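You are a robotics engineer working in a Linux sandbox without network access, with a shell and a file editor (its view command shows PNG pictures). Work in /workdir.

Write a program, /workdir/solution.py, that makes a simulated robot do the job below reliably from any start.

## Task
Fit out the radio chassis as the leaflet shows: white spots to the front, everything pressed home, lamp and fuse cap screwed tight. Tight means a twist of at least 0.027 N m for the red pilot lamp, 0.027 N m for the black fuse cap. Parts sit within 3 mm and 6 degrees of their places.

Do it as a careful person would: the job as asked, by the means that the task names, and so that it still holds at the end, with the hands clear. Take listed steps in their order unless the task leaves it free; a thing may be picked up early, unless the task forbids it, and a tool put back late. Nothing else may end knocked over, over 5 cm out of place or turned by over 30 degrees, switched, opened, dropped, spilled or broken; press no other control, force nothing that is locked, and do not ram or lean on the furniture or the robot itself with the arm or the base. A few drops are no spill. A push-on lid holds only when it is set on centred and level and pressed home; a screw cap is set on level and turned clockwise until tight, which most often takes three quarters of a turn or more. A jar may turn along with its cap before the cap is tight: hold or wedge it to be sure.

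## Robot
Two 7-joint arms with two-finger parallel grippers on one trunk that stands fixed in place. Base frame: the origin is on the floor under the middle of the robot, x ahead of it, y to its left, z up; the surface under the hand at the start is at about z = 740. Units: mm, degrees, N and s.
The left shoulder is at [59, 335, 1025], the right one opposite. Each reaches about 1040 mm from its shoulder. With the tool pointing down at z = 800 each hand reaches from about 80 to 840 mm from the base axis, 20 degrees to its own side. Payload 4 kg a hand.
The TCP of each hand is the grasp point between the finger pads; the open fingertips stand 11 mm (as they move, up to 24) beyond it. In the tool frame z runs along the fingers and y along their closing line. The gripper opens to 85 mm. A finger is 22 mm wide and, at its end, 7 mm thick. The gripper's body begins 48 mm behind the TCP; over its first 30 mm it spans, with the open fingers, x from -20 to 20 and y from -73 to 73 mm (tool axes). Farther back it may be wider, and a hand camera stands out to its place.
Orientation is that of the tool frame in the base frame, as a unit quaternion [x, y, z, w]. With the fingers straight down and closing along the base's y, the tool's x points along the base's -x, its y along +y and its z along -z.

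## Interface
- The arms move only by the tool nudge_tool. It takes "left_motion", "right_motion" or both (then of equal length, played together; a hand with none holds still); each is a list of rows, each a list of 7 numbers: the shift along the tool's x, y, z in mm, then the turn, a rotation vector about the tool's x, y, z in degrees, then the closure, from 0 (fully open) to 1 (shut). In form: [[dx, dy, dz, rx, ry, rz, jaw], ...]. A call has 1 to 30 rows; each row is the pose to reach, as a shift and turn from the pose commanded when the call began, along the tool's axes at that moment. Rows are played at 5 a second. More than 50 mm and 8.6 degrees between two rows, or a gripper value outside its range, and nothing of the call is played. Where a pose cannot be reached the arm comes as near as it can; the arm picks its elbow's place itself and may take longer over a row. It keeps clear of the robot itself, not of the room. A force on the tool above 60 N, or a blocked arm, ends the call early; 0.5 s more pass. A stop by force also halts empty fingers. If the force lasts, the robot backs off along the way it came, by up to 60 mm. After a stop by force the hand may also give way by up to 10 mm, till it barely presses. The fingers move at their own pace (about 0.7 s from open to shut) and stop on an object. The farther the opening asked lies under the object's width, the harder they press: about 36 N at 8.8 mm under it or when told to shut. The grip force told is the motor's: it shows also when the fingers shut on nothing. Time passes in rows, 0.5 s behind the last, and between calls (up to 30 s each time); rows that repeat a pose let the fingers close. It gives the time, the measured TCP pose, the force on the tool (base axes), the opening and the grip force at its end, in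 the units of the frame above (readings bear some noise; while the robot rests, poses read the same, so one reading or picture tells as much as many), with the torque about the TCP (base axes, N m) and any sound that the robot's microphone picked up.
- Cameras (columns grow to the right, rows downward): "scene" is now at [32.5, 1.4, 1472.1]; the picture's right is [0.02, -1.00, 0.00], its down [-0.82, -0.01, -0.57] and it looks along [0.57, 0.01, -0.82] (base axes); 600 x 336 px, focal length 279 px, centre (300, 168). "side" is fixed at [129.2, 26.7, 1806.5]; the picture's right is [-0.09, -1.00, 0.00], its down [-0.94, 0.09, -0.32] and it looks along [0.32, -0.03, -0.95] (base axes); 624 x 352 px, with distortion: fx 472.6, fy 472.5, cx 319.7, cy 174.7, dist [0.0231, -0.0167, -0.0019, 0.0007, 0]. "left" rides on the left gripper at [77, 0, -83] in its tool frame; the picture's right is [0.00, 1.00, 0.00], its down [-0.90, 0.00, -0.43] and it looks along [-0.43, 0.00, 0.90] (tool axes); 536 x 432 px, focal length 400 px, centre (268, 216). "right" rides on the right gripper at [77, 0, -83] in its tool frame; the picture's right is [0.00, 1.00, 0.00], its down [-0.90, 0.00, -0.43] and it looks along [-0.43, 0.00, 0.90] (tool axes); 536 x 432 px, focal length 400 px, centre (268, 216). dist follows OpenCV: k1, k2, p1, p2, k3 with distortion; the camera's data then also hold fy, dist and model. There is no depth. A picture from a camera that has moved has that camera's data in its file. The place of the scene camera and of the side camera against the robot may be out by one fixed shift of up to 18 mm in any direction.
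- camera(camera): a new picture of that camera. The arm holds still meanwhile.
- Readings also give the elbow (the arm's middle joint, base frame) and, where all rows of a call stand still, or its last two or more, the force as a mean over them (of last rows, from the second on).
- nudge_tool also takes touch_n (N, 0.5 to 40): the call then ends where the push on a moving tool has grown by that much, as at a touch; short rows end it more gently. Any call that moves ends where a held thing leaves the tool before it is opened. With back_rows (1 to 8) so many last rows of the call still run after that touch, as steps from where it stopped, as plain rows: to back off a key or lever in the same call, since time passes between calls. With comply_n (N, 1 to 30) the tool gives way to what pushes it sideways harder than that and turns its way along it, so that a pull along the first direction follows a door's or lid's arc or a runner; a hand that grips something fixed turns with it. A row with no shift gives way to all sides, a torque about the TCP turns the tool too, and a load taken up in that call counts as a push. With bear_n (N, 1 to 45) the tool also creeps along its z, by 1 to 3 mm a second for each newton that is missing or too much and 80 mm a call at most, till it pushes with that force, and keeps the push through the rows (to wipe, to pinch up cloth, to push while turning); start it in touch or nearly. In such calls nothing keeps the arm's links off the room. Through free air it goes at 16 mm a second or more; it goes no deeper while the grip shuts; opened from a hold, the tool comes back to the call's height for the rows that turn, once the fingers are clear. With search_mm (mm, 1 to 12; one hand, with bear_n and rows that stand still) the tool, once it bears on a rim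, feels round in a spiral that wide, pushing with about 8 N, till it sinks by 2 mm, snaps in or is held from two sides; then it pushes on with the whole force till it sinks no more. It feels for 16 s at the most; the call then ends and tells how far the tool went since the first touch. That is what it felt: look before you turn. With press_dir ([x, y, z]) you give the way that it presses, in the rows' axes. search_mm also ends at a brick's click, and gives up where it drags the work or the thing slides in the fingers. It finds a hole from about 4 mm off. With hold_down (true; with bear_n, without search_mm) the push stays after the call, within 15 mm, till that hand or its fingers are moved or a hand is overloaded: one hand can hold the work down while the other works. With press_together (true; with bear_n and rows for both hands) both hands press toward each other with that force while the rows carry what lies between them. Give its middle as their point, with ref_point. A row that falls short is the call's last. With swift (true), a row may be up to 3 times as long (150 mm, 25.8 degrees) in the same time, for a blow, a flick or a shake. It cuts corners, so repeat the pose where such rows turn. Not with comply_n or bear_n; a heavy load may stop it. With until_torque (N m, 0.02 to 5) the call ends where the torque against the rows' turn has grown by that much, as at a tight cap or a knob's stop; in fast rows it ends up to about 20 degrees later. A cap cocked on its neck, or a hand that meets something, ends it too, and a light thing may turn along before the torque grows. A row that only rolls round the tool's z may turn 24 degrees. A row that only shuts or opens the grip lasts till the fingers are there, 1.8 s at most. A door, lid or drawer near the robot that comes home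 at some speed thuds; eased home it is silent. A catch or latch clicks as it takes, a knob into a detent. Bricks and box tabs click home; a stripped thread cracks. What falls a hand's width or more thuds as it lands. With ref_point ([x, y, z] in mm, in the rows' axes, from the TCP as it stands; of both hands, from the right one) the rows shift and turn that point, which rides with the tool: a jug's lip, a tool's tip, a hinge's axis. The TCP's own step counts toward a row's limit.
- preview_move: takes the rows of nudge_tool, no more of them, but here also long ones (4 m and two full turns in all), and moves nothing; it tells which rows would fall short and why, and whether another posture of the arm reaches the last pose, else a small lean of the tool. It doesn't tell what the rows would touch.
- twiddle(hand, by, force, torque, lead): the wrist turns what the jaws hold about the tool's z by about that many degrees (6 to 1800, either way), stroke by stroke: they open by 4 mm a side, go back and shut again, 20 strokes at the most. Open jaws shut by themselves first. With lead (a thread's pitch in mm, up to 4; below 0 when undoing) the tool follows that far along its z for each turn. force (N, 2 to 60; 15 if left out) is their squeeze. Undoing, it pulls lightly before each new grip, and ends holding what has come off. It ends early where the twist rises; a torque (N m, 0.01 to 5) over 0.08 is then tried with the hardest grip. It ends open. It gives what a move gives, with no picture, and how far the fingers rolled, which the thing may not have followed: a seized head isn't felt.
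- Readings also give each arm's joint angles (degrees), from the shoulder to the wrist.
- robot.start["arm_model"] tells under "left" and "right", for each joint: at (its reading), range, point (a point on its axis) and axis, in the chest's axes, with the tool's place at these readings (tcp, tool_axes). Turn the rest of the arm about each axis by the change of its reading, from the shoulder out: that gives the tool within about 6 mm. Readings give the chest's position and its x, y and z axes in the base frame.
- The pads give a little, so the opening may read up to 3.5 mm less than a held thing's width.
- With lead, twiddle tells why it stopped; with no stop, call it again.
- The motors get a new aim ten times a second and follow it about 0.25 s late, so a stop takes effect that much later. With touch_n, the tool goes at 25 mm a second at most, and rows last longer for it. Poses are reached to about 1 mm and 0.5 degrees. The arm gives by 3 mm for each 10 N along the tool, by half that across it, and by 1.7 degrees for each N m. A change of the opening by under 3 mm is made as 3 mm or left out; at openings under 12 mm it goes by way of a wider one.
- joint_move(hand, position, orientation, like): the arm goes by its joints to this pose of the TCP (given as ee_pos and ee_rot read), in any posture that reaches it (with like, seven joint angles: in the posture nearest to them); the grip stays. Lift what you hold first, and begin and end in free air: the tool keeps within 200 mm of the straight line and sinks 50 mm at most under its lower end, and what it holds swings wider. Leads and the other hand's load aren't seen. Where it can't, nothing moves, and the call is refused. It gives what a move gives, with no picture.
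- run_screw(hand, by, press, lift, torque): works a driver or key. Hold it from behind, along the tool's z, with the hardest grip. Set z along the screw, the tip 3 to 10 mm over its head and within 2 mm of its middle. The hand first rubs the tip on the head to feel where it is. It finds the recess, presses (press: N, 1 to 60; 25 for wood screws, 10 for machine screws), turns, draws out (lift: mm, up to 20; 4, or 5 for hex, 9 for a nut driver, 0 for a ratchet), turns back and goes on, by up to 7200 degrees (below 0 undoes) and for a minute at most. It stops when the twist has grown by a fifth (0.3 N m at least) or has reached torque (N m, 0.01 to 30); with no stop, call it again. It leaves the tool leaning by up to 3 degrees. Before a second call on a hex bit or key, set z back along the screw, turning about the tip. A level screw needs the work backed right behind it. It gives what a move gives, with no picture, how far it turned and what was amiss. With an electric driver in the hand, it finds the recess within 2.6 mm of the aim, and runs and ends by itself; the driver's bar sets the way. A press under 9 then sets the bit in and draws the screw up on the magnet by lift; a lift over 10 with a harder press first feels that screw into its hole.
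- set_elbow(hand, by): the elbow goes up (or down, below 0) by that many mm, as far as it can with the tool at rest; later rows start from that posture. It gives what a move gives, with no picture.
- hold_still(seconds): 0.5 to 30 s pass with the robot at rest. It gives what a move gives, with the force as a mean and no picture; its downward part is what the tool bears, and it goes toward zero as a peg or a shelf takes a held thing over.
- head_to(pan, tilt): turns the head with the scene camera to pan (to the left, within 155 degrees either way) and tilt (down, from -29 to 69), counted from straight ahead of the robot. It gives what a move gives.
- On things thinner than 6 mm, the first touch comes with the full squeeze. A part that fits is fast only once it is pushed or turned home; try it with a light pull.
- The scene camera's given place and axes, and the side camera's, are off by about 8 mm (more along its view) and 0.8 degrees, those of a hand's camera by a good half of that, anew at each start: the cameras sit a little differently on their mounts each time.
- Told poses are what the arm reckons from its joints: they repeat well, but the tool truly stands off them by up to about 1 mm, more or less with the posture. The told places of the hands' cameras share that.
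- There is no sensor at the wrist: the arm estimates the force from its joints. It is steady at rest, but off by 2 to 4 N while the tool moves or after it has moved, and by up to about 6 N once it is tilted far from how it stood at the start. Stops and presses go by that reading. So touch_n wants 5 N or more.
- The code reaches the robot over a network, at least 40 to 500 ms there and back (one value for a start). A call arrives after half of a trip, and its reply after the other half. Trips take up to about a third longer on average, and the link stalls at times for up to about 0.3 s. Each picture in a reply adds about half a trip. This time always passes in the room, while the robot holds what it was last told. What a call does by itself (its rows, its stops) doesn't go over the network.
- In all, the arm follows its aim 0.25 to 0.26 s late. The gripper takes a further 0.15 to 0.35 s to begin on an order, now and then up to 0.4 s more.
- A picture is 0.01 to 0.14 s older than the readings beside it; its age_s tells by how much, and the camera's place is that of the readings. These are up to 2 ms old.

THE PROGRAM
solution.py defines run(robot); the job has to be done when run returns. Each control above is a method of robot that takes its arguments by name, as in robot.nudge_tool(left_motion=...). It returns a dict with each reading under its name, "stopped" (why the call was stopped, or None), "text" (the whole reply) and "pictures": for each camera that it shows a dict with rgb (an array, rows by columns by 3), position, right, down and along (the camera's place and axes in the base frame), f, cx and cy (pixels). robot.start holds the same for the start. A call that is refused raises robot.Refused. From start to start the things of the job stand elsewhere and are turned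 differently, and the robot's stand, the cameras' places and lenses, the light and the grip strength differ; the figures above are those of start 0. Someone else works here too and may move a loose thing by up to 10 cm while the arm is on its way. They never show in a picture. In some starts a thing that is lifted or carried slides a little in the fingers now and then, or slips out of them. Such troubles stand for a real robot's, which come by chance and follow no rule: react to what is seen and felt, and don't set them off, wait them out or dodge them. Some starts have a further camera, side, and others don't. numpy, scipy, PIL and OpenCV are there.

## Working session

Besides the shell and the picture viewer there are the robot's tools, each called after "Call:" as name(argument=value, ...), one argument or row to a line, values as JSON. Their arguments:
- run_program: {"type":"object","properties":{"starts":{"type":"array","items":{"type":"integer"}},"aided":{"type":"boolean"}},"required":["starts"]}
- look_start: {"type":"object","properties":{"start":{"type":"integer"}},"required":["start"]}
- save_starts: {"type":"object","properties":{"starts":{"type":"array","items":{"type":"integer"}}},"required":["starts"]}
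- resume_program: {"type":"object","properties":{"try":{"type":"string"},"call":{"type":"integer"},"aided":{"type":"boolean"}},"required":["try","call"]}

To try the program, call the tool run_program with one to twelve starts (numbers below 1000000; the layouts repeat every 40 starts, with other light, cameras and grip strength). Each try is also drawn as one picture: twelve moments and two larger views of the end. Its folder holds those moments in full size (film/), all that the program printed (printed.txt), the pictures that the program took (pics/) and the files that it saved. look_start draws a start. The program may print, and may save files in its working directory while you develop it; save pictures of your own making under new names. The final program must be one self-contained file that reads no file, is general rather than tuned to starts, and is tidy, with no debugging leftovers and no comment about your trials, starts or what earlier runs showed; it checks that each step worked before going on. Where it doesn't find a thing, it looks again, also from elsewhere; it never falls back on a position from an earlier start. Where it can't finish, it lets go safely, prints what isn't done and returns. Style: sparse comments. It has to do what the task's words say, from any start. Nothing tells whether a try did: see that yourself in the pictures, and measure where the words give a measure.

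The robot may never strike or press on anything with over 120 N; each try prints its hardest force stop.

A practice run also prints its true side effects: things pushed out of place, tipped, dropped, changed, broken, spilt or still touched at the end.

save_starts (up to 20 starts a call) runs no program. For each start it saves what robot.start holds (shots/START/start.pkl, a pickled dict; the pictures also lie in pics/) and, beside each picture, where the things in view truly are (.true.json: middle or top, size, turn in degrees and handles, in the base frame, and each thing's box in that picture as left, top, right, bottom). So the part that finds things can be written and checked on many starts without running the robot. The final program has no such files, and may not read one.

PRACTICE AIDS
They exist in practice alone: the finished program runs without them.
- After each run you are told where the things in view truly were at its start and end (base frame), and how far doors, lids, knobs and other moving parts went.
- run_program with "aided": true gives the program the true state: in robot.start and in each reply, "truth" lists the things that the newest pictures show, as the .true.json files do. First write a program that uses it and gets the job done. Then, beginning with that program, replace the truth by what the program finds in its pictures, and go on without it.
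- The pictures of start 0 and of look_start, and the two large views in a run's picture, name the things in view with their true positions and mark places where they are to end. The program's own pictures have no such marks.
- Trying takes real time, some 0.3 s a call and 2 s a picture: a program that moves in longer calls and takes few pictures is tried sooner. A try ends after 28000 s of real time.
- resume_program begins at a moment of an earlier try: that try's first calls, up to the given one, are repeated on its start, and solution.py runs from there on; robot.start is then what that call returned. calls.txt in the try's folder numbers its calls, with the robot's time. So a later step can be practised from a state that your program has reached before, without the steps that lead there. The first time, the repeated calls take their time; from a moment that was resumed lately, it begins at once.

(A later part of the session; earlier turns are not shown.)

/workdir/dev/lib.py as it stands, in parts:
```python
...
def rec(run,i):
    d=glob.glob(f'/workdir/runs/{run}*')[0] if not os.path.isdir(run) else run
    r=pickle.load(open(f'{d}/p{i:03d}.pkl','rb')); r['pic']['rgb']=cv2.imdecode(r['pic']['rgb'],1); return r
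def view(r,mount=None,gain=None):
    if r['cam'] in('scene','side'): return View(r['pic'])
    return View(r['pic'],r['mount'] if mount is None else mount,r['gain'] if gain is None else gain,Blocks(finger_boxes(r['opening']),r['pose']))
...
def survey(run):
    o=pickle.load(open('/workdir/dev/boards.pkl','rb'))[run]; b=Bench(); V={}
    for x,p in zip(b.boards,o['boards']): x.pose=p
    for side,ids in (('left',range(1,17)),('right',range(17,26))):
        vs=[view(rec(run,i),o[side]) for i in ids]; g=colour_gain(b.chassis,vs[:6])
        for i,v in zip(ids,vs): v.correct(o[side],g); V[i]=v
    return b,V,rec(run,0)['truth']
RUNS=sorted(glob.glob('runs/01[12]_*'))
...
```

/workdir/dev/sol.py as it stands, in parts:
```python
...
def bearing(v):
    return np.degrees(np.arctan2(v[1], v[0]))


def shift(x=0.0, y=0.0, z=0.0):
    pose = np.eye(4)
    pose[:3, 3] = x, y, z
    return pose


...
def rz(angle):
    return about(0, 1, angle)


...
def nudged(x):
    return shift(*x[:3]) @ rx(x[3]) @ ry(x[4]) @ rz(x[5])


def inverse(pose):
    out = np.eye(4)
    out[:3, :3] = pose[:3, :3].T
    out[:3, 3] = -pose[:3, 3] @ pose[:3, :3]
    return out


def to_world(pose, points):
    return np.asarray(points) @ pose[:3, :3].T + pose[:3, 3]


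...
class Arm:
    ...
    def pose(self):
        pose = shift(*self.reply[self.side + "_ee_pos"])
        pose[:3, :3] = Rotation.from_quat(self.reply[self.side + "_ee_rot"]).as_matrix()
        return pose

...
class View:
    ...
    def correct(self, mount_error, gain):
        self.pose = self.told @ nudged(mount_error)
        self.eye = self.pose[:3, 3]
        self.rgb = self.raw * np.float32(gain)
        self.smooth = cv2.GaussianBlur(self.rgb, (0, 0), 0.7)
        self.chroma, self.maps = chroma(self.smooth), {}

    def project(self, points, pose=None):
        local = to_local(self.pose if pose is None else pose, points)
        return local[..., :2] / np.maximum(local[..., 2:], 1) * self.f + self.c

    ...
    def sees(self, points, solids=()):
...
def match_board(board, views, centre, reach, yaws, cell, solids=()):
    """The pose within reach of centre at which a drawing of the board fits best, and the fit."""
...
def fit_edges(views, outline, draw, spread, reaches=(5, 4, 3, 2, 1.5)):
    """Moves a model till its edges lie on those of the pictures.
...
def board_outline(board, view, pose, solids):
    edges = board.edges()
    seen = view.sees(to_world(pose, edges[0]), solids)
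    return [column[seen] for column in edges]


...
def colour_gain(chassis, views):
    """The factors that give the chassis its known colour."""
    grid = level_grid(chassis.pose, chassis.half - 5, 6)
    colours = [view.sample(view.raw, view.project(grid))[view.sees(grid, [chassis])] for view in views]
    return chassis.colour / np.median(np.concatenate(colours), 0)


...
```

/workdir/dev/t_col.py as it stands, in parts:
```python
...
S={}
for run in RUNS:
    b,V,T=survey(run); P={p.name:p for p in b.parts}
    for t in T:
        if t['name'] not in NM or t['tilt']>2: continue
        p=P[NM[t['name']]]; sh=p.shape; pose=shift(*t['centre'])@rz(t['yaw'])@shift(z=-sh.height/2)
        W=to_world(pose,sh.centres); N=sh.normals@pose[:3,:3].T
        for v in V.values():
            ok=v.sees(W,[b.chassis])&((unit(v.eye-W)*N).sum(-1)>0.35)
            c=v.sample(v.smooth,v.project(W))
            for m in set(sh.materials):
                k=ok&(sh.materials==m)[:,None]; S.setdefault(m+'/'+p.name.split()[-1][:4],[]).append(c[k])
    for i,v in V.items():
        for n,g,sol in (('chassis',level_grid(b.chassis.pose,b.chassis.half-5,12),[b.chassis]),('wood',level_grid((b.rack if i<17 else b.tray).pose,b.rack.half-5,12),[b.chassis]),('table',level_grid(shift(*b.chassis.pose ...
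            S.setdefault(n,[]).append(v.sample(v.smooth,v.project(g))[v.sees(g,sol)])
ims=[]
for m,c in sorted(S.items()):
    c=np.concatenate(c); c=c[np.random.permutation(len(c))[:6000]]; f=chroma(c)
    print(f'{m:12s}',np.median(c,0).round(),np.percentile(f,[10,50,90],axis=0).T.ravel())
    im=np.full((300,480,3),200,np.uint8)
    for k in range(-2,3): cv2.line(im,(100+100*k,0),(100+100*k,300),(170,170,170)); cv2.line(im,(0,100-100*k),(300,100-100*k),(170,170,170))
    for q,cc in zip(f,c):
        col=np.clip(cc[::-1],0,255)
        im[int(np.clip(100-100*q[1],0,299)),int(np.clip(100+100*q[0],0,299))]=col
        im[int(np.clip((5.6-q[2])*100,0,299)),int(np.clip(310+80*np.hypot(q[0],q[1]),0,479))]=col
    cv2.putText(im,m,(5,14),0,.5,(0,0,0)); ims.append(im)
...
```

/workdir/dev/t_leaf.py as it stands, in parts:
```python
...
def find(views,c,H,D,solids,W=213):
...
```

View /workdir/pics/m.png

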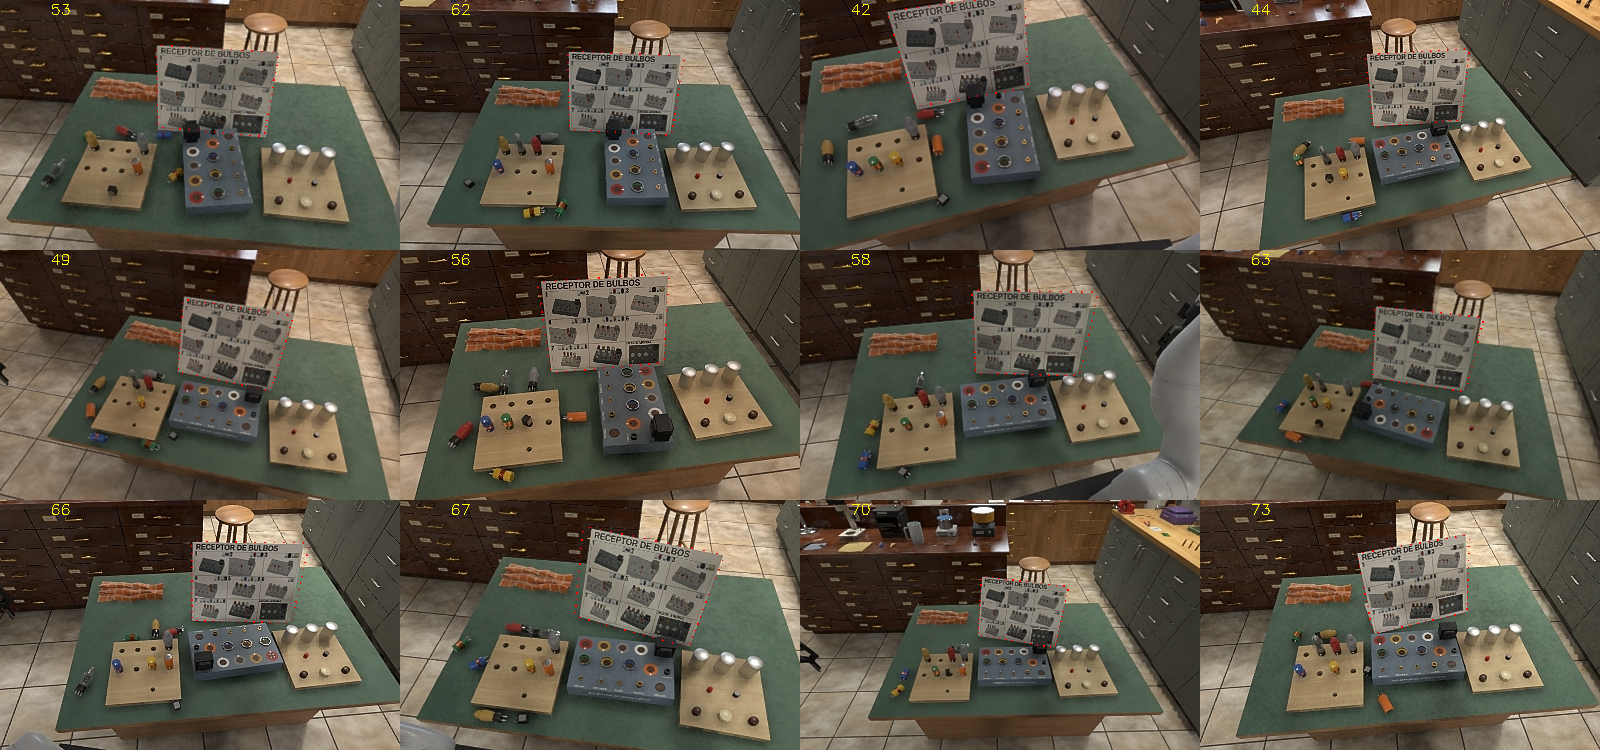

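```bash
cd /workdir && python3 - <<'EOF'
import re
s=open('dev/t_leaf.py').read()
s=s[:s.index('ims=[]')]+'''
ims=[]
for run in RUNS:
    b,V,T=survey(run); sv=view(rec(run,0)); c=b.chassis.pose[:3,3]
    p0,_=match_board(b.chassis,[sv],c,60,bearing(b.chassis.pose[:3,0])+np.arange(-2,2.1),2)
    sv.told=b.chassis.pose@inverse(p0)@sv.told
    sv.correct(np.zeros(6),np.ones(3))
    def outline(v,x):
        parts=[]
        for bd in b.boards[:3]:
            P,Tn,M=board_outline(bd,v,bd.pose,[b.chassis]); parts.append((to_world(bd.pose,P),Tn@bd.pose[:3,:3].T,M))
        return list(map(np.concatenate,zip(*parts)))
    x,sup,n=fit_edges([sv],outline,lambda v,x,P:v.project(P,v.told@nudged(x)),(10,10,15,1,1,1),(4,3,2,1.5))
    sv.correct(x,colour_gain(b.chassis,[sv]))
    p,s,P=find([sv],c,265,120,[b.chassis],208)
    vs=[sv]+list(V.values())
    def face(x,uv): return to_world(p@shift(x[0],x[1])@rz(x[2]),np.c_[uv[:,0]*(208+x[3]),uv[:,1]*(120+x[4]),uv[:,1]*(265+x[5])+x[6]])
    s_=np.linspace(.05,.95,20); o=0*s_
    UV=np.r_[np.c_[o+1,s_,o],np.c_[o-1,s_,o],np.c_[2*s_-1,o+1,o],np.c_[2*s_-1,o,o]]; TT=np.repeat([[0,.01,0],[0,.01,0],[.01,0,0],[.01,0,0]],20,0)
    def ol(v,x):
        k=v.sees(face(x,UV),[b.chassis]); return UV[k],TT[k],np.full(k.sum(),'')
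    y,sup2,n=fit_edges(vs,ol,lambda v,x,P:v.project(face(x,P)),(10,10,3,10,30,30,3),(8,6,5,4,3,2,1.5))
    print(run[-2:],x,round(sup,2),round(s,2),y,round(sup2,2),n)
'''
open('dev/t_leaf.py','w').write(s)
EOF
python3 dev/t_leaf.py
```

```text
53 [-2.13 -5.82  9.28 -0.4   0.14 -0.04] 0.89 0.37 [ 0.98 -1.39  0.78  0.12 23.43  4.01  4.01] 0.75 175
62 [-2.55 -2.63 -7.39 -0.19  0.09 -0.68] 0.91 0.4 [ 3.73  3.77  1.64  2.98 31.51 -0.57  1.25] 0.78 160
42 [-0.2  -4.92 11.12 -0.33 -0.08  0.8 ] 0.9 0.45 [  3.79   0.39   1.62  -0.71   5.87 -16.16   3.85] 0.68 240
44 [ 3.33  0.99 -1.73  0.11 -0.26  0.09] 0.91 0.42 [ 2.15 -1.07  0.81  3.33 23.97 -7.99  4.62] 0.89 227
49 [  3.5  -10.14  15.71  -0.56  -0.09  -0.25] 0.92 0.37 [-1.9  -2.7  -0.78  3.23 27.84 -0.63  4.96] 0.92 245
56 [-3.45  3.65 -1.52  0.4   0.16  0.79] 0.92 0.47 [ 0.79  0.23  0.2   1.83 20.95  1.12  3.49] 0.84 222
58 [ -7.8    3.95 -13.96   0.19   0.44   0.84] 0.86 0.4 [-1.93  0.36 -0.91  2.62 24.63 -0.91  1.03] 0.74 227
63 [  9.13  -1.   -13.56  -0.02  -0.54   0.29] 0.87 0.41 [ 1.2   2.11 -0.1   3.26 26.18 -0.81  3.98] 0.87 254
66 [-14.37   4.14 -10.66   0.17   0.81  -0.02] 0.92 0.39 [ 2.84 -1.99  0.59  2.22 23.64 -0.76  3.27] 0.79 314
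67 [  0.24   6.46 -22.3    0.39  -0.11   0.11] 0.92 0.44 [-0.35  0.1   0.17  2.57 27.19 -2.83  4.2 ] 0.91 243
70 [ 1.84 -3.66  2.06 -0.14 -0.24  0.27] 0.85 0.33 [-0.37 -0.56 -0.21  2.89 27.26  0.75  3.42] 0.88 273
73 [ 4.39 -0.73 -0.82  0.01 -0.35  0.22] 0.92 0.34 [ 6.54 -1.89  1.57  3.15 27.61 -1.93  5.09] 0.9 298
76 [-11.58  -4.29  21.18  -0.36   0.57   0.11] 0.89 0.35 [-4.72  1.14 -0.37  1.52 19.11  4.01  3.46] 0.76 214
79 [ 17.08  -0.13 -11.19   0.01  -1.1   -0.19] 0.92 0.41 [-1.78  0.65 -0.51  2.39 25.82 -1.37  4.52] 0.91 239
```

```bash
cd /workdir && ls runs/00[789]_start0 | head -80; for r in 007 008 009; do echo == $r; cut -c1-220 runs/${r}_start0/printed.txt | head -50; done
```

```text
runs/007_start0:
calls.txt
can.pkl
can1.pkl
cap.pkl
cap1.pkl
cry.pkl
cry1.pkl
film
film.png
gre.pkl
gre1.pkl
pics
printed.txt
red.pkl
red1.pkl
solution.py

runs/008_start0:
calls.txt
film
film.png
pics
printed.txt
solution.py

runs/009_start0:
bg.pkl
bg2.pkl
calls.txt
can.pkl
canh.pkl
cap.pkl
clear.pkl
film
film.png
fuse.pkl
fuseh.pkl
green.pkl
lamp.pkl
lamph.pkl
pics
printed.txt
red.pkl
small.pkl
smallh.pkl
solution.py
tuning.pkl
tuningh.pkl
xtal.pkl
== 007
right go [460.7  77.5 880. ] err [0.7 0.2 1.6] None
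hover 18.8 [460.9, 77.6, 842.4] F [-2.8, -0.4, -0.4] w 37.2   
press8 22.0 [460.9, 77.9, 830.5] F [-1.4, -1.1, -0.2] w 37.2 13 (right hand): the force on the tool changed by as much as  
   T tuning knob [461.0, 78.0, 808.0] -93.0 1 [799.0, 818.0] {}
press15 24.3 [460.7, 77.9, 830.5] F [-1.5, -0.3, -0.5] w 37.2 8 (right hand): the force on the tool changed by as much as   
   T tuning knob [461.0, 78.0, 808.0] -92.0 0 [799.0, 818.0] {}
press25 27.4 [460.7, 78.0, 830.3] F [-1.2, -0.1, 1.7] w 37.2 12 (right hand): the force on the tool changed by as much as  
   T tuning knob [461.0, 78.0, 808.0] -92.0 0 [799.0, 817.0] {}
press40 32.1 [459.8, 78.8, 818.4] F [-7.6, -5.8, 33.0] w 37.2   
   T tuning knob [461.0, 78.0, 808.0] -92.0 1 [799.0, 817.0] {}
right go [460.7  77.5 895. ] err [  1.    0.3 -17.6] None
grip crystal 48.5 [519.4, 166.5, 792.2] F [-1.4, -0.6, -0.6] w 20.0   
hover 66.3 [457.8, -162.5, 845.3] F [-0.8, 0.4, 0.2] w 20.0   
[ 457.4 -162.5  795. ]
   T black crystal holder [458.0, -162.0, 822.0] -91.0 0 [801.0, 842.0] {}
press8 69.6 [457.4, -162.8, 834.6] F [0.0, 0.2, -0.1] w 20.0 12 (left hand): the force on the tool changed by as much as   
   T black crystal holder [457.0, -163.0, 811.0] -91.0 0 [790.0, 832.0] {}
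press15 72.4 [457.1, -163.0, 832.6] F [-0.4, 0.1, -0.2] w 20.0 10 (left hand): the force on the tool changed by as much as   
   T black crystal holder [457.0, -163.0, 809.0] -91.0 0 [788.0, 830.0] {}
press25 75.8 [457.5, -162.9, 831.5] F [-0.8, 0.3, 0.0] w 20.0 13 (left hand): the force on the tool changed by as much as   
   T black crystal holder [457.0, -163.0, 808.0] -91.0 0 [787.0, 828.0] {}
press40 80.5 [457.4, -163.0, 826.9] F [-9.4, 12.2, 35.2] w 20.0  ['heard: snap'] {"left joints allow a turn about the tool's z of": [350.0, -60.0], 'heard': 'snap'}
   T black crystal holder [457.0, -163.0, 803.0] -91.0 0 [783.0, 824.0] {}
search 97.5 [457.3, -162.7, 827.0] F [-2.3, -3.3, 4.9] w 20.0  ['the left tool went since the first touch: [-0.1, 0.3, 0.1]'] {'left_mean force': [0.12, -0.31, 8.53], 'right_mean force': [-0.74, 0.39, -0.58], "left joint
   T black crystal holder [457.0, -163.0, 804.0] -90.0 0 [783.0, 824.0] {}
left go [ 457.4 -162.5  945. ] err [ 1.   2.9 -4.8] None
grip capac 120.8 [581.5, 253.8, 812.0] F [-0.6, 0.5, -0.1] w 30.0   
hover 139.1 [517.3, -134.7, 867.3] F [0.0, 1.4, -1.1] w 29.6   
[ 518.1 -133.8  795. ]
   T orange capacitor [517.0, -135.0, 836.0] -102.0 0 [799.0, 872.0] {}
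press8 141.8 [518.2, -135.0, 862.2] F [-0.4, 0.8, 0.4] w 29.6 9 (left hand): the force on the tool changed by as much as w  
   T orange capacitor [518.0, -135.0, 830.0] -102.0 0 [794.0, 867.0] {}
press15 144.2 [518.9, -135.4, 862.5] F [-0.5, -0.8, -0.2] w 29.6 9 (left hand): the force on the tool changed by as much as w  
   T orange capacitor [519.0, -135.0, 830.0] -102.0 0 [794.0, 867.0] {}
press25 147.6 [518.7, -134.9, 862.4] F [-0.4, 0.7, 1.0] w 29.6 13 (left hand): the force on the tool changed by as much as   
   T orange capacitor [519.0, -135.0, 830.0] -102.0 0 [794.0, 867.0] {}
press40 152.4 [518.0, -141.7, 859.5] F [-7.4, -0.3, 35.1] w 29.6   
   T orange capacitor [518.0, -140.0, 830.0] -102.0 7 [792.0, 869.0] {}
search 169.3 [517.6, -139.6, 858.3] F [-1.9, -0.7, 7.4] w 29.6  ['the left tool went since the first touch: [-0.5, 2.1, -1.1]'] {'left_mean force': [-0.89, 0.1, 8.12], 'right_mean force': [-0.86, 0.17, -1.09], "left join
   T orange capacitor [517.0, -138.0, 830.0] -103.0 11 [791.0, 869.0] {}
left go [ 518.1 -133.8  945. ] err [-1.2  1.4 -5.7] None
grip green 192.3 [460.9, 257.6, 803.4] F [-0.3, -0.2, 0.0] w 28.0   
hover 209.4 [529.4, 76.2, 858.0] F [-0.6, -1.0, -0.7] w 28.0   
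[528.7  76.  795. ]
   T green plug-in coil [529.0, 76.0, 833.0] -92.0 0 [801.0, 865.0] {}
press8 212.4 [528.9, 76.5, 847.6] F [0.2, -0.1, 1.5] w 28.0 11 (left hand): the force on the tool changed by as much as   
   T green plug-in coil [529.0, 76.0, 822.0] -92.0 0 [790.0, 854.0] {}
press15 215.2 [528.7, 76.4, 843.5] F [-0.3, 1.3, 0.6] w 28.0 11 (left hand): the force on the tool changed by as much as   
   T green plug-in coil [529.0, 76.0, 818.0] -92.0 0 [786.0, 850.0] {}
press25 218.3 [529.0, 76.4, 839.0] F [1.1, -1.7, -6.3] w 28.0 12 (left hand): the force on the tool changed by as much as  ['heard: snap'] {"left joints allow a turn about the tool's z of": [340.0, -100.0], 'heard': 'sna
== 008
capac y0 -1.0 a 5 29.6 29.6
   T orange capacitor [580.0, 254.0, 802.0] -1.0 0 [765.0, 838.0] {}
back 15.8 [580.9, 253.7, 812.7] F [-0.1, 0.6, -0.1] w 29.6 16 (left hand): the force on the tool changed by as much as   
capac y0 -1.0 a 16 29.6 29.6
   T orange capacitor [581.0, 253.0, 803.0] -1.0 1 [766.0, 840.0] {}
back 31.0 [580.9, 253.5, 824.8] F [0.3, 0.5, 0.4] w 29.6 8 (left hand): the force on the tool changed by as much as w  
capac y0 3.0 a 11.25 29.6 29.6
   T orange capacitor [583.0, 255.0, 783.0] 8.0 0 [746.0, 819.0] {}
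left go [581 254 830] err [0.4 0.3 1.8] None
left go [582 254 830] err [0.1 0.  1.9] None
left go [583 254 830] err [ 0.1 -0.2  1.8] None
left go [584 254 830] err [ 0.3 -0.1  1.7] None
left go [580 254 830] err [ 0.1 -0.1  1.8] None
left go [579 254 830] err [ 0.2 -0.2  1.5] None
left go [578 254 830] err [0.5 0.1 1.6] None
left go [581.  256.5 830. ] err [ 1.2 -0.2  1.7] None
left go [581.  252.5 834. ] err [-0.1  1.2  1.2] None
left go [581.  252.5 830. ] err [0.9 0.8 1.4] None
left go [581.  251.5 830. ] err [0.4 0.9 2.7] None
rack capac (0.4,0.3,0):6.8 (1.1,0.0,0):6.9 (2.1,-0.2,0):6.8 (3.3,-0.1,0):6.7 (-0.9,-0.1,0):6.8 (-1.8,-0.2,0):6.6 (-2.5,0.1,0):6.5 (-0.1,1.4,0):6.4 (1.2,2.3,0):6.7 (0.9,-0.7,0):6.4 (0.4,-1.6,0):6.5
   T orange capacitor [582.0, 251.0, 784.0] 7.0 0 [747.0, 820.0] {}
left go [581 254 950] err [ 0.1 -1.7  1.7] None
left go [ 518.1 -133.8  869. ] err [ 0.3 -1.2  9.9] None
left go [ 518.1 -133.8  865. ] err [ 1.8 -3.  13.3] None
left go [ 519.1 -133.8  869. ] err [ 0.4 -2.4  2.7] None
left go [ 519.1 -133.8  865. ] err [ 0.6 -0.7  3.4] None
left go [ 520.1 -133.8  865. ] err [-0.1 -0.3  2.7] None
left go [ 521.1 -133.8  869. ] err [-1.  -0.1 -1.3] None
left go [ 521.1 -133.8  865. ] err [-1.2 -0.1  2.8] None
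left go [ 517.1 -133.8  869. ] err [ 1.9 -0.3 -1.1] None
left go [ 517.1 -133.8  865. ] err [ 1.8 -0.3  2.9] None
left go [ 516.1 -133.8  869. ] err [ 2.   2.  -0.9] None
left go [ 516.1 -133.8  865. ] err [1.6 2.1 3.1] None
left go [ 515.1 -133.8  869. ] err [ 2.2  0.9 -0.8] None
left go [ 515.1 -133.8  865. ] err [2.1 1.1 3.2] None
left go [ 518.1 -132.3  865. ] err [-0.4  0.3  3.3] None
left go [ 518.1 -131.3  865. ] err [-0.1 -0.6  3.4] None
left go [ 518.1 -135.3  869. ] err [ 0.5  2.4 -0.4] None
left go [ 518.1 -135.3  865. ] err [0.1 0.4 3.6] None
left go [ 518.1 -136.3  865. ] err [0.6 0.7 3.3] None
left go [ 518.1 -133.8  865. ] err [-0.3 -0.9  3.7] None
left go [ 518.1 -133.8  865. ] err [-0.5 -0.4  3.7] None
left go [ 518.1 -133.8  865. ] err [-0.2 -0.5  3.6] None
left go [ 518.1 -133.8  865. ] err [0.1 0.6 3.5] None
left go [ 518.1 -133.8  865. ] err [ 0.5 -0.1  3.5] None
left go [ 518.1 -133.8  865. ] err [-0.2 -0.4  3.8] None
left go [ 518.1 -133.8  865. ] err [-0.3 -0.1  3.9] None
sock capac (1.8,-3.0,0):15.5 (1.6,-0.7,0):7.7 (1.9,-0.3,0):7.7 (1.8,-0.1,0):7.8 (0.8,-0.3,0):8.0 (-0.4,2.1,0):8.1 (-0.9,1.1,0):8.2 (-0.4,1.8,0):8.3 (-0.1,1.9,0):8.4 (0.1,-1.1,0):8.3 (0.6,-1.8,0):8.3 (-0.3,-0.9,4):8.6 (-0
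   T orange capacitor [518.0, -135.0, 824.0] -90.0 1 [787.0, 861.0] {}
press 187.4 [519.7, -137.6, 857.5] F [-3.5, 1.1, -0.5] w 29.6 28 (left hand): the force on the tool changed by as much as   
== 009
clear 31.6 [462.8, 347.3, 858.1] F [-1.5, -1.2, 0.5] w 28.8   
left go [463 347 990] err [-0.5  1.3  1.9] None
left go [463 347 876] err [-0.8 -1.6 -0.2] None
back 44.6 [463.8, 347.8, 858.1] F [-0.2, 0.2, -0.1] w 28.8 16 (left hand): the force on the tool changed by as much as   
cap 54.6 [581.4, 254.0, 824.2] F [-1.0, -0.5, 0.7] w 30.0   
back 67.6 [581.9, 254.3, 824.5] F [0.1, 0.3, 0.8] w 30.0 15 (left hand): the force on the tool changed by as much as   
green 77.6 [461.6, 257.3, 815.3] F [-1.3, -0.3, 0.4] w 28.0   
left go [461 257 990] err [-0.1  0.9  1.2] None
back 90.2 [461.5, 257.8, 815.2] F [0.1, 0.7, 0.6] w 28.0 15 (left hand): the force on the tool changed by as much as   
red 99.5 [523.3, 345.8, 848.4] F [0.2, 0.2, -0.2] w 24.4   
back 113.2 [523.0, 346.2, 848.4] F [-0.2, 0.8, 0.7] w 24.4 16 (left hand): the force on the tool changed by as much as   
xtal 123.4 [518.7, 166.2, 794.3] F [-0.3, -1.0, -0.3] w 24.0   
back 135.1 [518.7, 165.9, 797.4] F [-0.5, 0.8, 0.3] w 24.0 13 (left hand): the force on the tool changed by as much as   
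lamp 183.4 [476.3, -316.2, 791.1] F [-2.6, 3.6, 0.7] w 16.0   
right go [ 450.6 -100.5  886.9] err [-0.  -1.4  0.8] None
touch 193.0 [451.2, -100.5, 846.3] F [-0.4, -0.8, 1.4] w 16.0 4 (right hand): the force on the tool changed by as much as   
   T red pilot lamp [457.0, -100.0, 820.0] -92.0 0 [804.0, 835.0] {}
search 200.9 [450.1, -100.8, 841.8] F [-1.6, 1.5, 0.0] w 16.0 3 (right hand): it sank and bears again, or is held from two ['the right tool went since the first touch: [-0.5, -0.1, -0.2]'] {'left_mean force': [-2.13, 0.0
   T red pilot lamp [457.0, -101.0, 815.0] -93.0 0 [800.0, 831.0] {}
turn 209.4 [450.4, -98.2, 841.4] F [-0.4, -1.0, 0.4] w 16.0 9 (right hand): the torque grew by the amount asked; the com  
   T red pilot lamp [457.0, -101.0, 815.0] -144.0 0 [799.0, 830.0] {}
turn 218.3 [451.3, -97.6, 840.9] F [-1.2, -2.0, -0.3] w 16.0   
turn 225.6 [450.5, -103.7, 841.3] F [-2.5, -0.5, -3.2] w 16.0 2 (right hand): the torque grew by the amount asked; the com  
   T red pilot lamp [457.0, -101.0, 815.0] 154.0 0 [799.0, 830.0] {}
turn 232.1 [451.1, -103.6, 841.0] F [-0.8, -1.8, -2.3] w 16.0 2 (right hand): the torque grew by the amount asked; the com  
   T red pilot lamp [457.0, -101.0, 815.0] 150.0 0 [799.0, 830.0] {}
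turn 240.2 [450.6, -97.0, 839.9] F [0.1, -0.1, 0.5] w 16.0 10 (right hand): the torque grew by the amount asked; the co  
   T red pilot lamp [457.0, -101.0, 814.0] 90.0 0 [799.0, 830.0] {}
turn 248.8 [450.0, -99.1, 840.6] F [-1.1, -0.8, 0.9] w 16.0 9 (right hand): the torque grew by the amount asked; the com  
   T red pilot lamp [457.0, -101.0, 814.0] 48.0 0 [799.0, 830.0] {}
turn 256.3 [450.3, -102.1, 840.6] F [-1.3, -0.1, 1.5] w 15.6 5 (right hand): the torque grew by the amount asked; the com  
   T red pilot lamp [457.0, -101.0, 814.0] 30.0 0 [798.0, 830.0] {}
turn 262.8 [450.8, -103.7, 839.5] F [-0.9, -0.5, -2.2] w 16.0 2 (right hand): the torque grew by the amount asked; the com  
   T red pilot lamp [457.0, -101.0, 814.0] 28.0 0 [798.0, 830.0] {}
turn 270.8 [451.0, -97.3, 839.6] F [-0.8, 0.0, -1.8] w 16.0 10 (right hand): the torque grew by the amount asked; the co  
   T red pilot lamp [457.0, -101.0, 814.0] -32.0 0 [798.0, 829.0] {}
turn 279.7 [451.5, -97.4, 839.8] F [-2.1, 1.0, 2.0] w 16.0   
turn 288.9 [451.1, -97.3, 838.9] F [1.6, -0.9, 0.6] w 16.0   
turn 296.9 [450.1, -101.0, 838.6] F [-2.4, 0.5, -1.8] w 16.0 6 (right hand): the torque grew by the amount asked; the com  
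   T red pilot lamp [457.0, -101.0, 813.0] -179.0 0 [797.0, 828.0] {}
turn 303.8 [451.0, -103.1, 838.7] F [-1.3, 1.0, -0.9] w 16.0 2 (right hand): the torque grew by the amount asked; the com  
   T red pilot lamp [457.0, -101.0, 813.0] 175.0 0 [797.0, 828.0] {}
turn 309.9 [450.5, -103.1, 838.8] F [-2.6, 0.8, -2.7] w 16.0 3 (right hand): the torque grew by the amount asked; the com  
   T red pilot lamp [457.0, -101.0, 813.0] 169.0 0 [797.0, 828.0] {}
turn 317.8 [450.7, -97.0, 837.8] F [-1.8, 1.3, 0.4] w 15.6   
turn 325.5 [450.3, -103.0, 838.2] F [-1.0, -1.0, -2.0] w 15.6 4 (right hand): the torque grew by the amount asked; the com  
   T red pilot lamp [457.0, -101.0, 813.0] 99.0 0 [797.0, 828.0] {}
fuse 336.8 [472.8, -395.6, 786.6] F [0.7, 0.8, -2.8] w 18.8   
right go [ 420.    0. 1000.] err [ 0.5 -0.1 -1.5] None
touch 347.6 [504.5, -184.0, 837.3] F [-1.4, 0.3, -1.6] w 18.8 6 (right hand): the force on the tool changed by as much as   
```

```bash
cd /workdir && cut -c1-170 runs/012_start67/log.txt | grep -v PIC | head -32
```

```text
#1 t=4 l nudge17  p=379.8,620.6,1009.9 a=-0,0,-60 w=85.2 F=-2,-0,1 q=89,-41,97,92,41,84,65  
#2 t=8 r nudge15  p=379.6,-619.9,1010.6 a=0,0,120 w=85.2 F=-1,-0,-2 q=-43,19,-0,90,0,71,162  
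#4 t=14 l nudge18  p=461.1,38.7,1010.8 a=-0,-0,-131 w=85.2 F=-2,-1,1 q=176,-53,91,79,53,95,55  
#5 t=21 l joint0  p=463.9,6.0,943.9 a=0,0,-135 w=85.2 F=-2,-1,2 q=38,33,-2,80,1,67,96  
#7 t=24 l nudge11  p=464.2,6.0,944.4 a=-0,0,-45 w=85.2 F=-1,-1,1 q=50,34,20,81,-12,68,16  
#9 t=28 l nudge11  p=463.9,6.2,943.7 a=-0,-0,45 w=85.2 F=-1,-1,1 q=63,37,42,82,-25,70,-64  
#11 t=31 l nudge11  p=464.0,6.1,944.3 a=0,-0,135 w=85.2 F=-2,-2,1 q=72,44,64,82,-40,78,-142  
#13 t=34 l nudge7  p=451.1,55.2,1043.7 a=-0,0,105 w=85.2 F=-0,-1,0 q=70,32,61,78,-28,86,-116  
#15 t=39 l nudge21  p=476.5,-38.2,1043.6 a=0,-0,-67 w=85.2 F=-3,-0,1 q=50,35,18,58,-10,88,32  
#16 t=40 l nudge1  p=476.7,-42.6,1043.7 a=0,-0,-75 w=85.2 F=-2,-0,1 q=49,36,16,57,-9,88,39  
#18 t=45 l nudge11  p=416.8,317.0,1048.9 a=0,0,-135 w=85.2 F=-2,-1,0 q=14,7,14,98,-2,75,136  
#20 t=48 l nudge8  p=415.7,318.3,1048.9 a=0,0,-75 w=85.2 F=-3,-1,0 q=18,7,18,99,-2,75,76  
#22 t=51 l nudge8  p=416.2,318.0,1049.2 a=-0,-0,-15 w=85.2 F=-2,-2,1 q=21,7,22,99,-3,74,17  
#24 t=54 l nudge8  p=416.3,318.2,1049.3 a=-0,-0,45 w=85.2 F=-1,-3,1 q=25,7,27,99,-3,75,-43  
#26 t=57 l nudge8  p=415.9,318.3,1049.5 a=0,-0,105 w=85.2 F=-1,-1,-0 q=29,7,31,99,-4,75,-102  
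#28 t=60 l nudge9  p=476.6,316.8,1042.7 a=0,12,165 w=85.2 F=-2,-1,0 q=29,28,45,78,-16,93,-150  
#30 t=63 l nudge8  p=320.6,373.2,959.3 a=0,-0,150 w=85.2 F=0,-2,1 q=36,-1,46,125,1,56,-141  
#32 t=67 l nudge11  p=471.7,412.8,959.3 a=0,0,60 w=85.2 F=-1,-1,0 q=11,22,31,99,-12,63,-36  
#34 t=70 l nudge11  p=511.4,263.2,959.4 a=0,0,-30 w=85.2 F=-0,-2,2 q=13,24,7,92,-3,64,25  
#36 t=74 l nudge11  p=361.1,222.8,959.6 a=0,-0,-120 w=85.2 F=0,0,1 q=7,8,-14,115,3,56,98  
#38 t=78 l nudge12  p=380.0,619.2,1009.9 a=-0,0,-60 w=85.2 F=1,-1,1 q=-28,19,19,91,-6,71,109  
#39 t=83 r nudge18  p=463.5,6.0,944.3 a=-0,0,-150 w=85.2 F=0,-2,-2 q=21,38,-33,78,21,71,154  
#41 t=86 r nudge11  p=463.7,6.8,944.4 a=-0,0,120 w=85.2 F=1,-2,-1 q=33,35,-12,78,8,68,74  
#43 t=90 r nudge11  p=464.4,6.1,944.4 a=0,-0,30 w=85.2 F=1,-0,-1 q=46,34,10,79,-6,68,-5  
#45 t=94 r nudge11  p=463.7,6.1,943.6 a=-0,-0,-60 w=85.2 F=-1,-1,-3 q=59,36,33,80,-20,70,-84  
#47 t=96 r nudge5  p=499.0,-29.4,1043.8 a=0,0,-45 w=85.2 F=0,1,-0 q=50,33,30,65,-16,86,-68  
#49 t=101 r nudge21  p=432.3,37.7,1043.9 a=-0,0,127 w=85.2 F=-1,-2,-3 q=40,31,-8,66,4,84,79  
#50 t=102 r nudge1  p=428.4,41.1,1043.8 a=-0,-0,135 w=85.2 F=-0,-0,-1 q=40,31,-10,66,5,84,86  
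#52 t=106 r nudge10  p=422.9,-303.3,1049.3 a=0,-0,90 w=85.2 F=0,-0,-1 q=8,8,5,97,-1,75,87  
#54 t=110 r nudge15  p=423.6,-302.2,1049.4 a=0,-0,-30 w=85.2 F=0,-1,-2 q=21,8,20,97,-3,75,-31  
#56 t=115 r nudge15  p=423.4,-302.6,1049.4 a=-0,-0,-150 w=85.2 F=-0,-1,-2 q=30,8,31,98,-4,75,-149  
```

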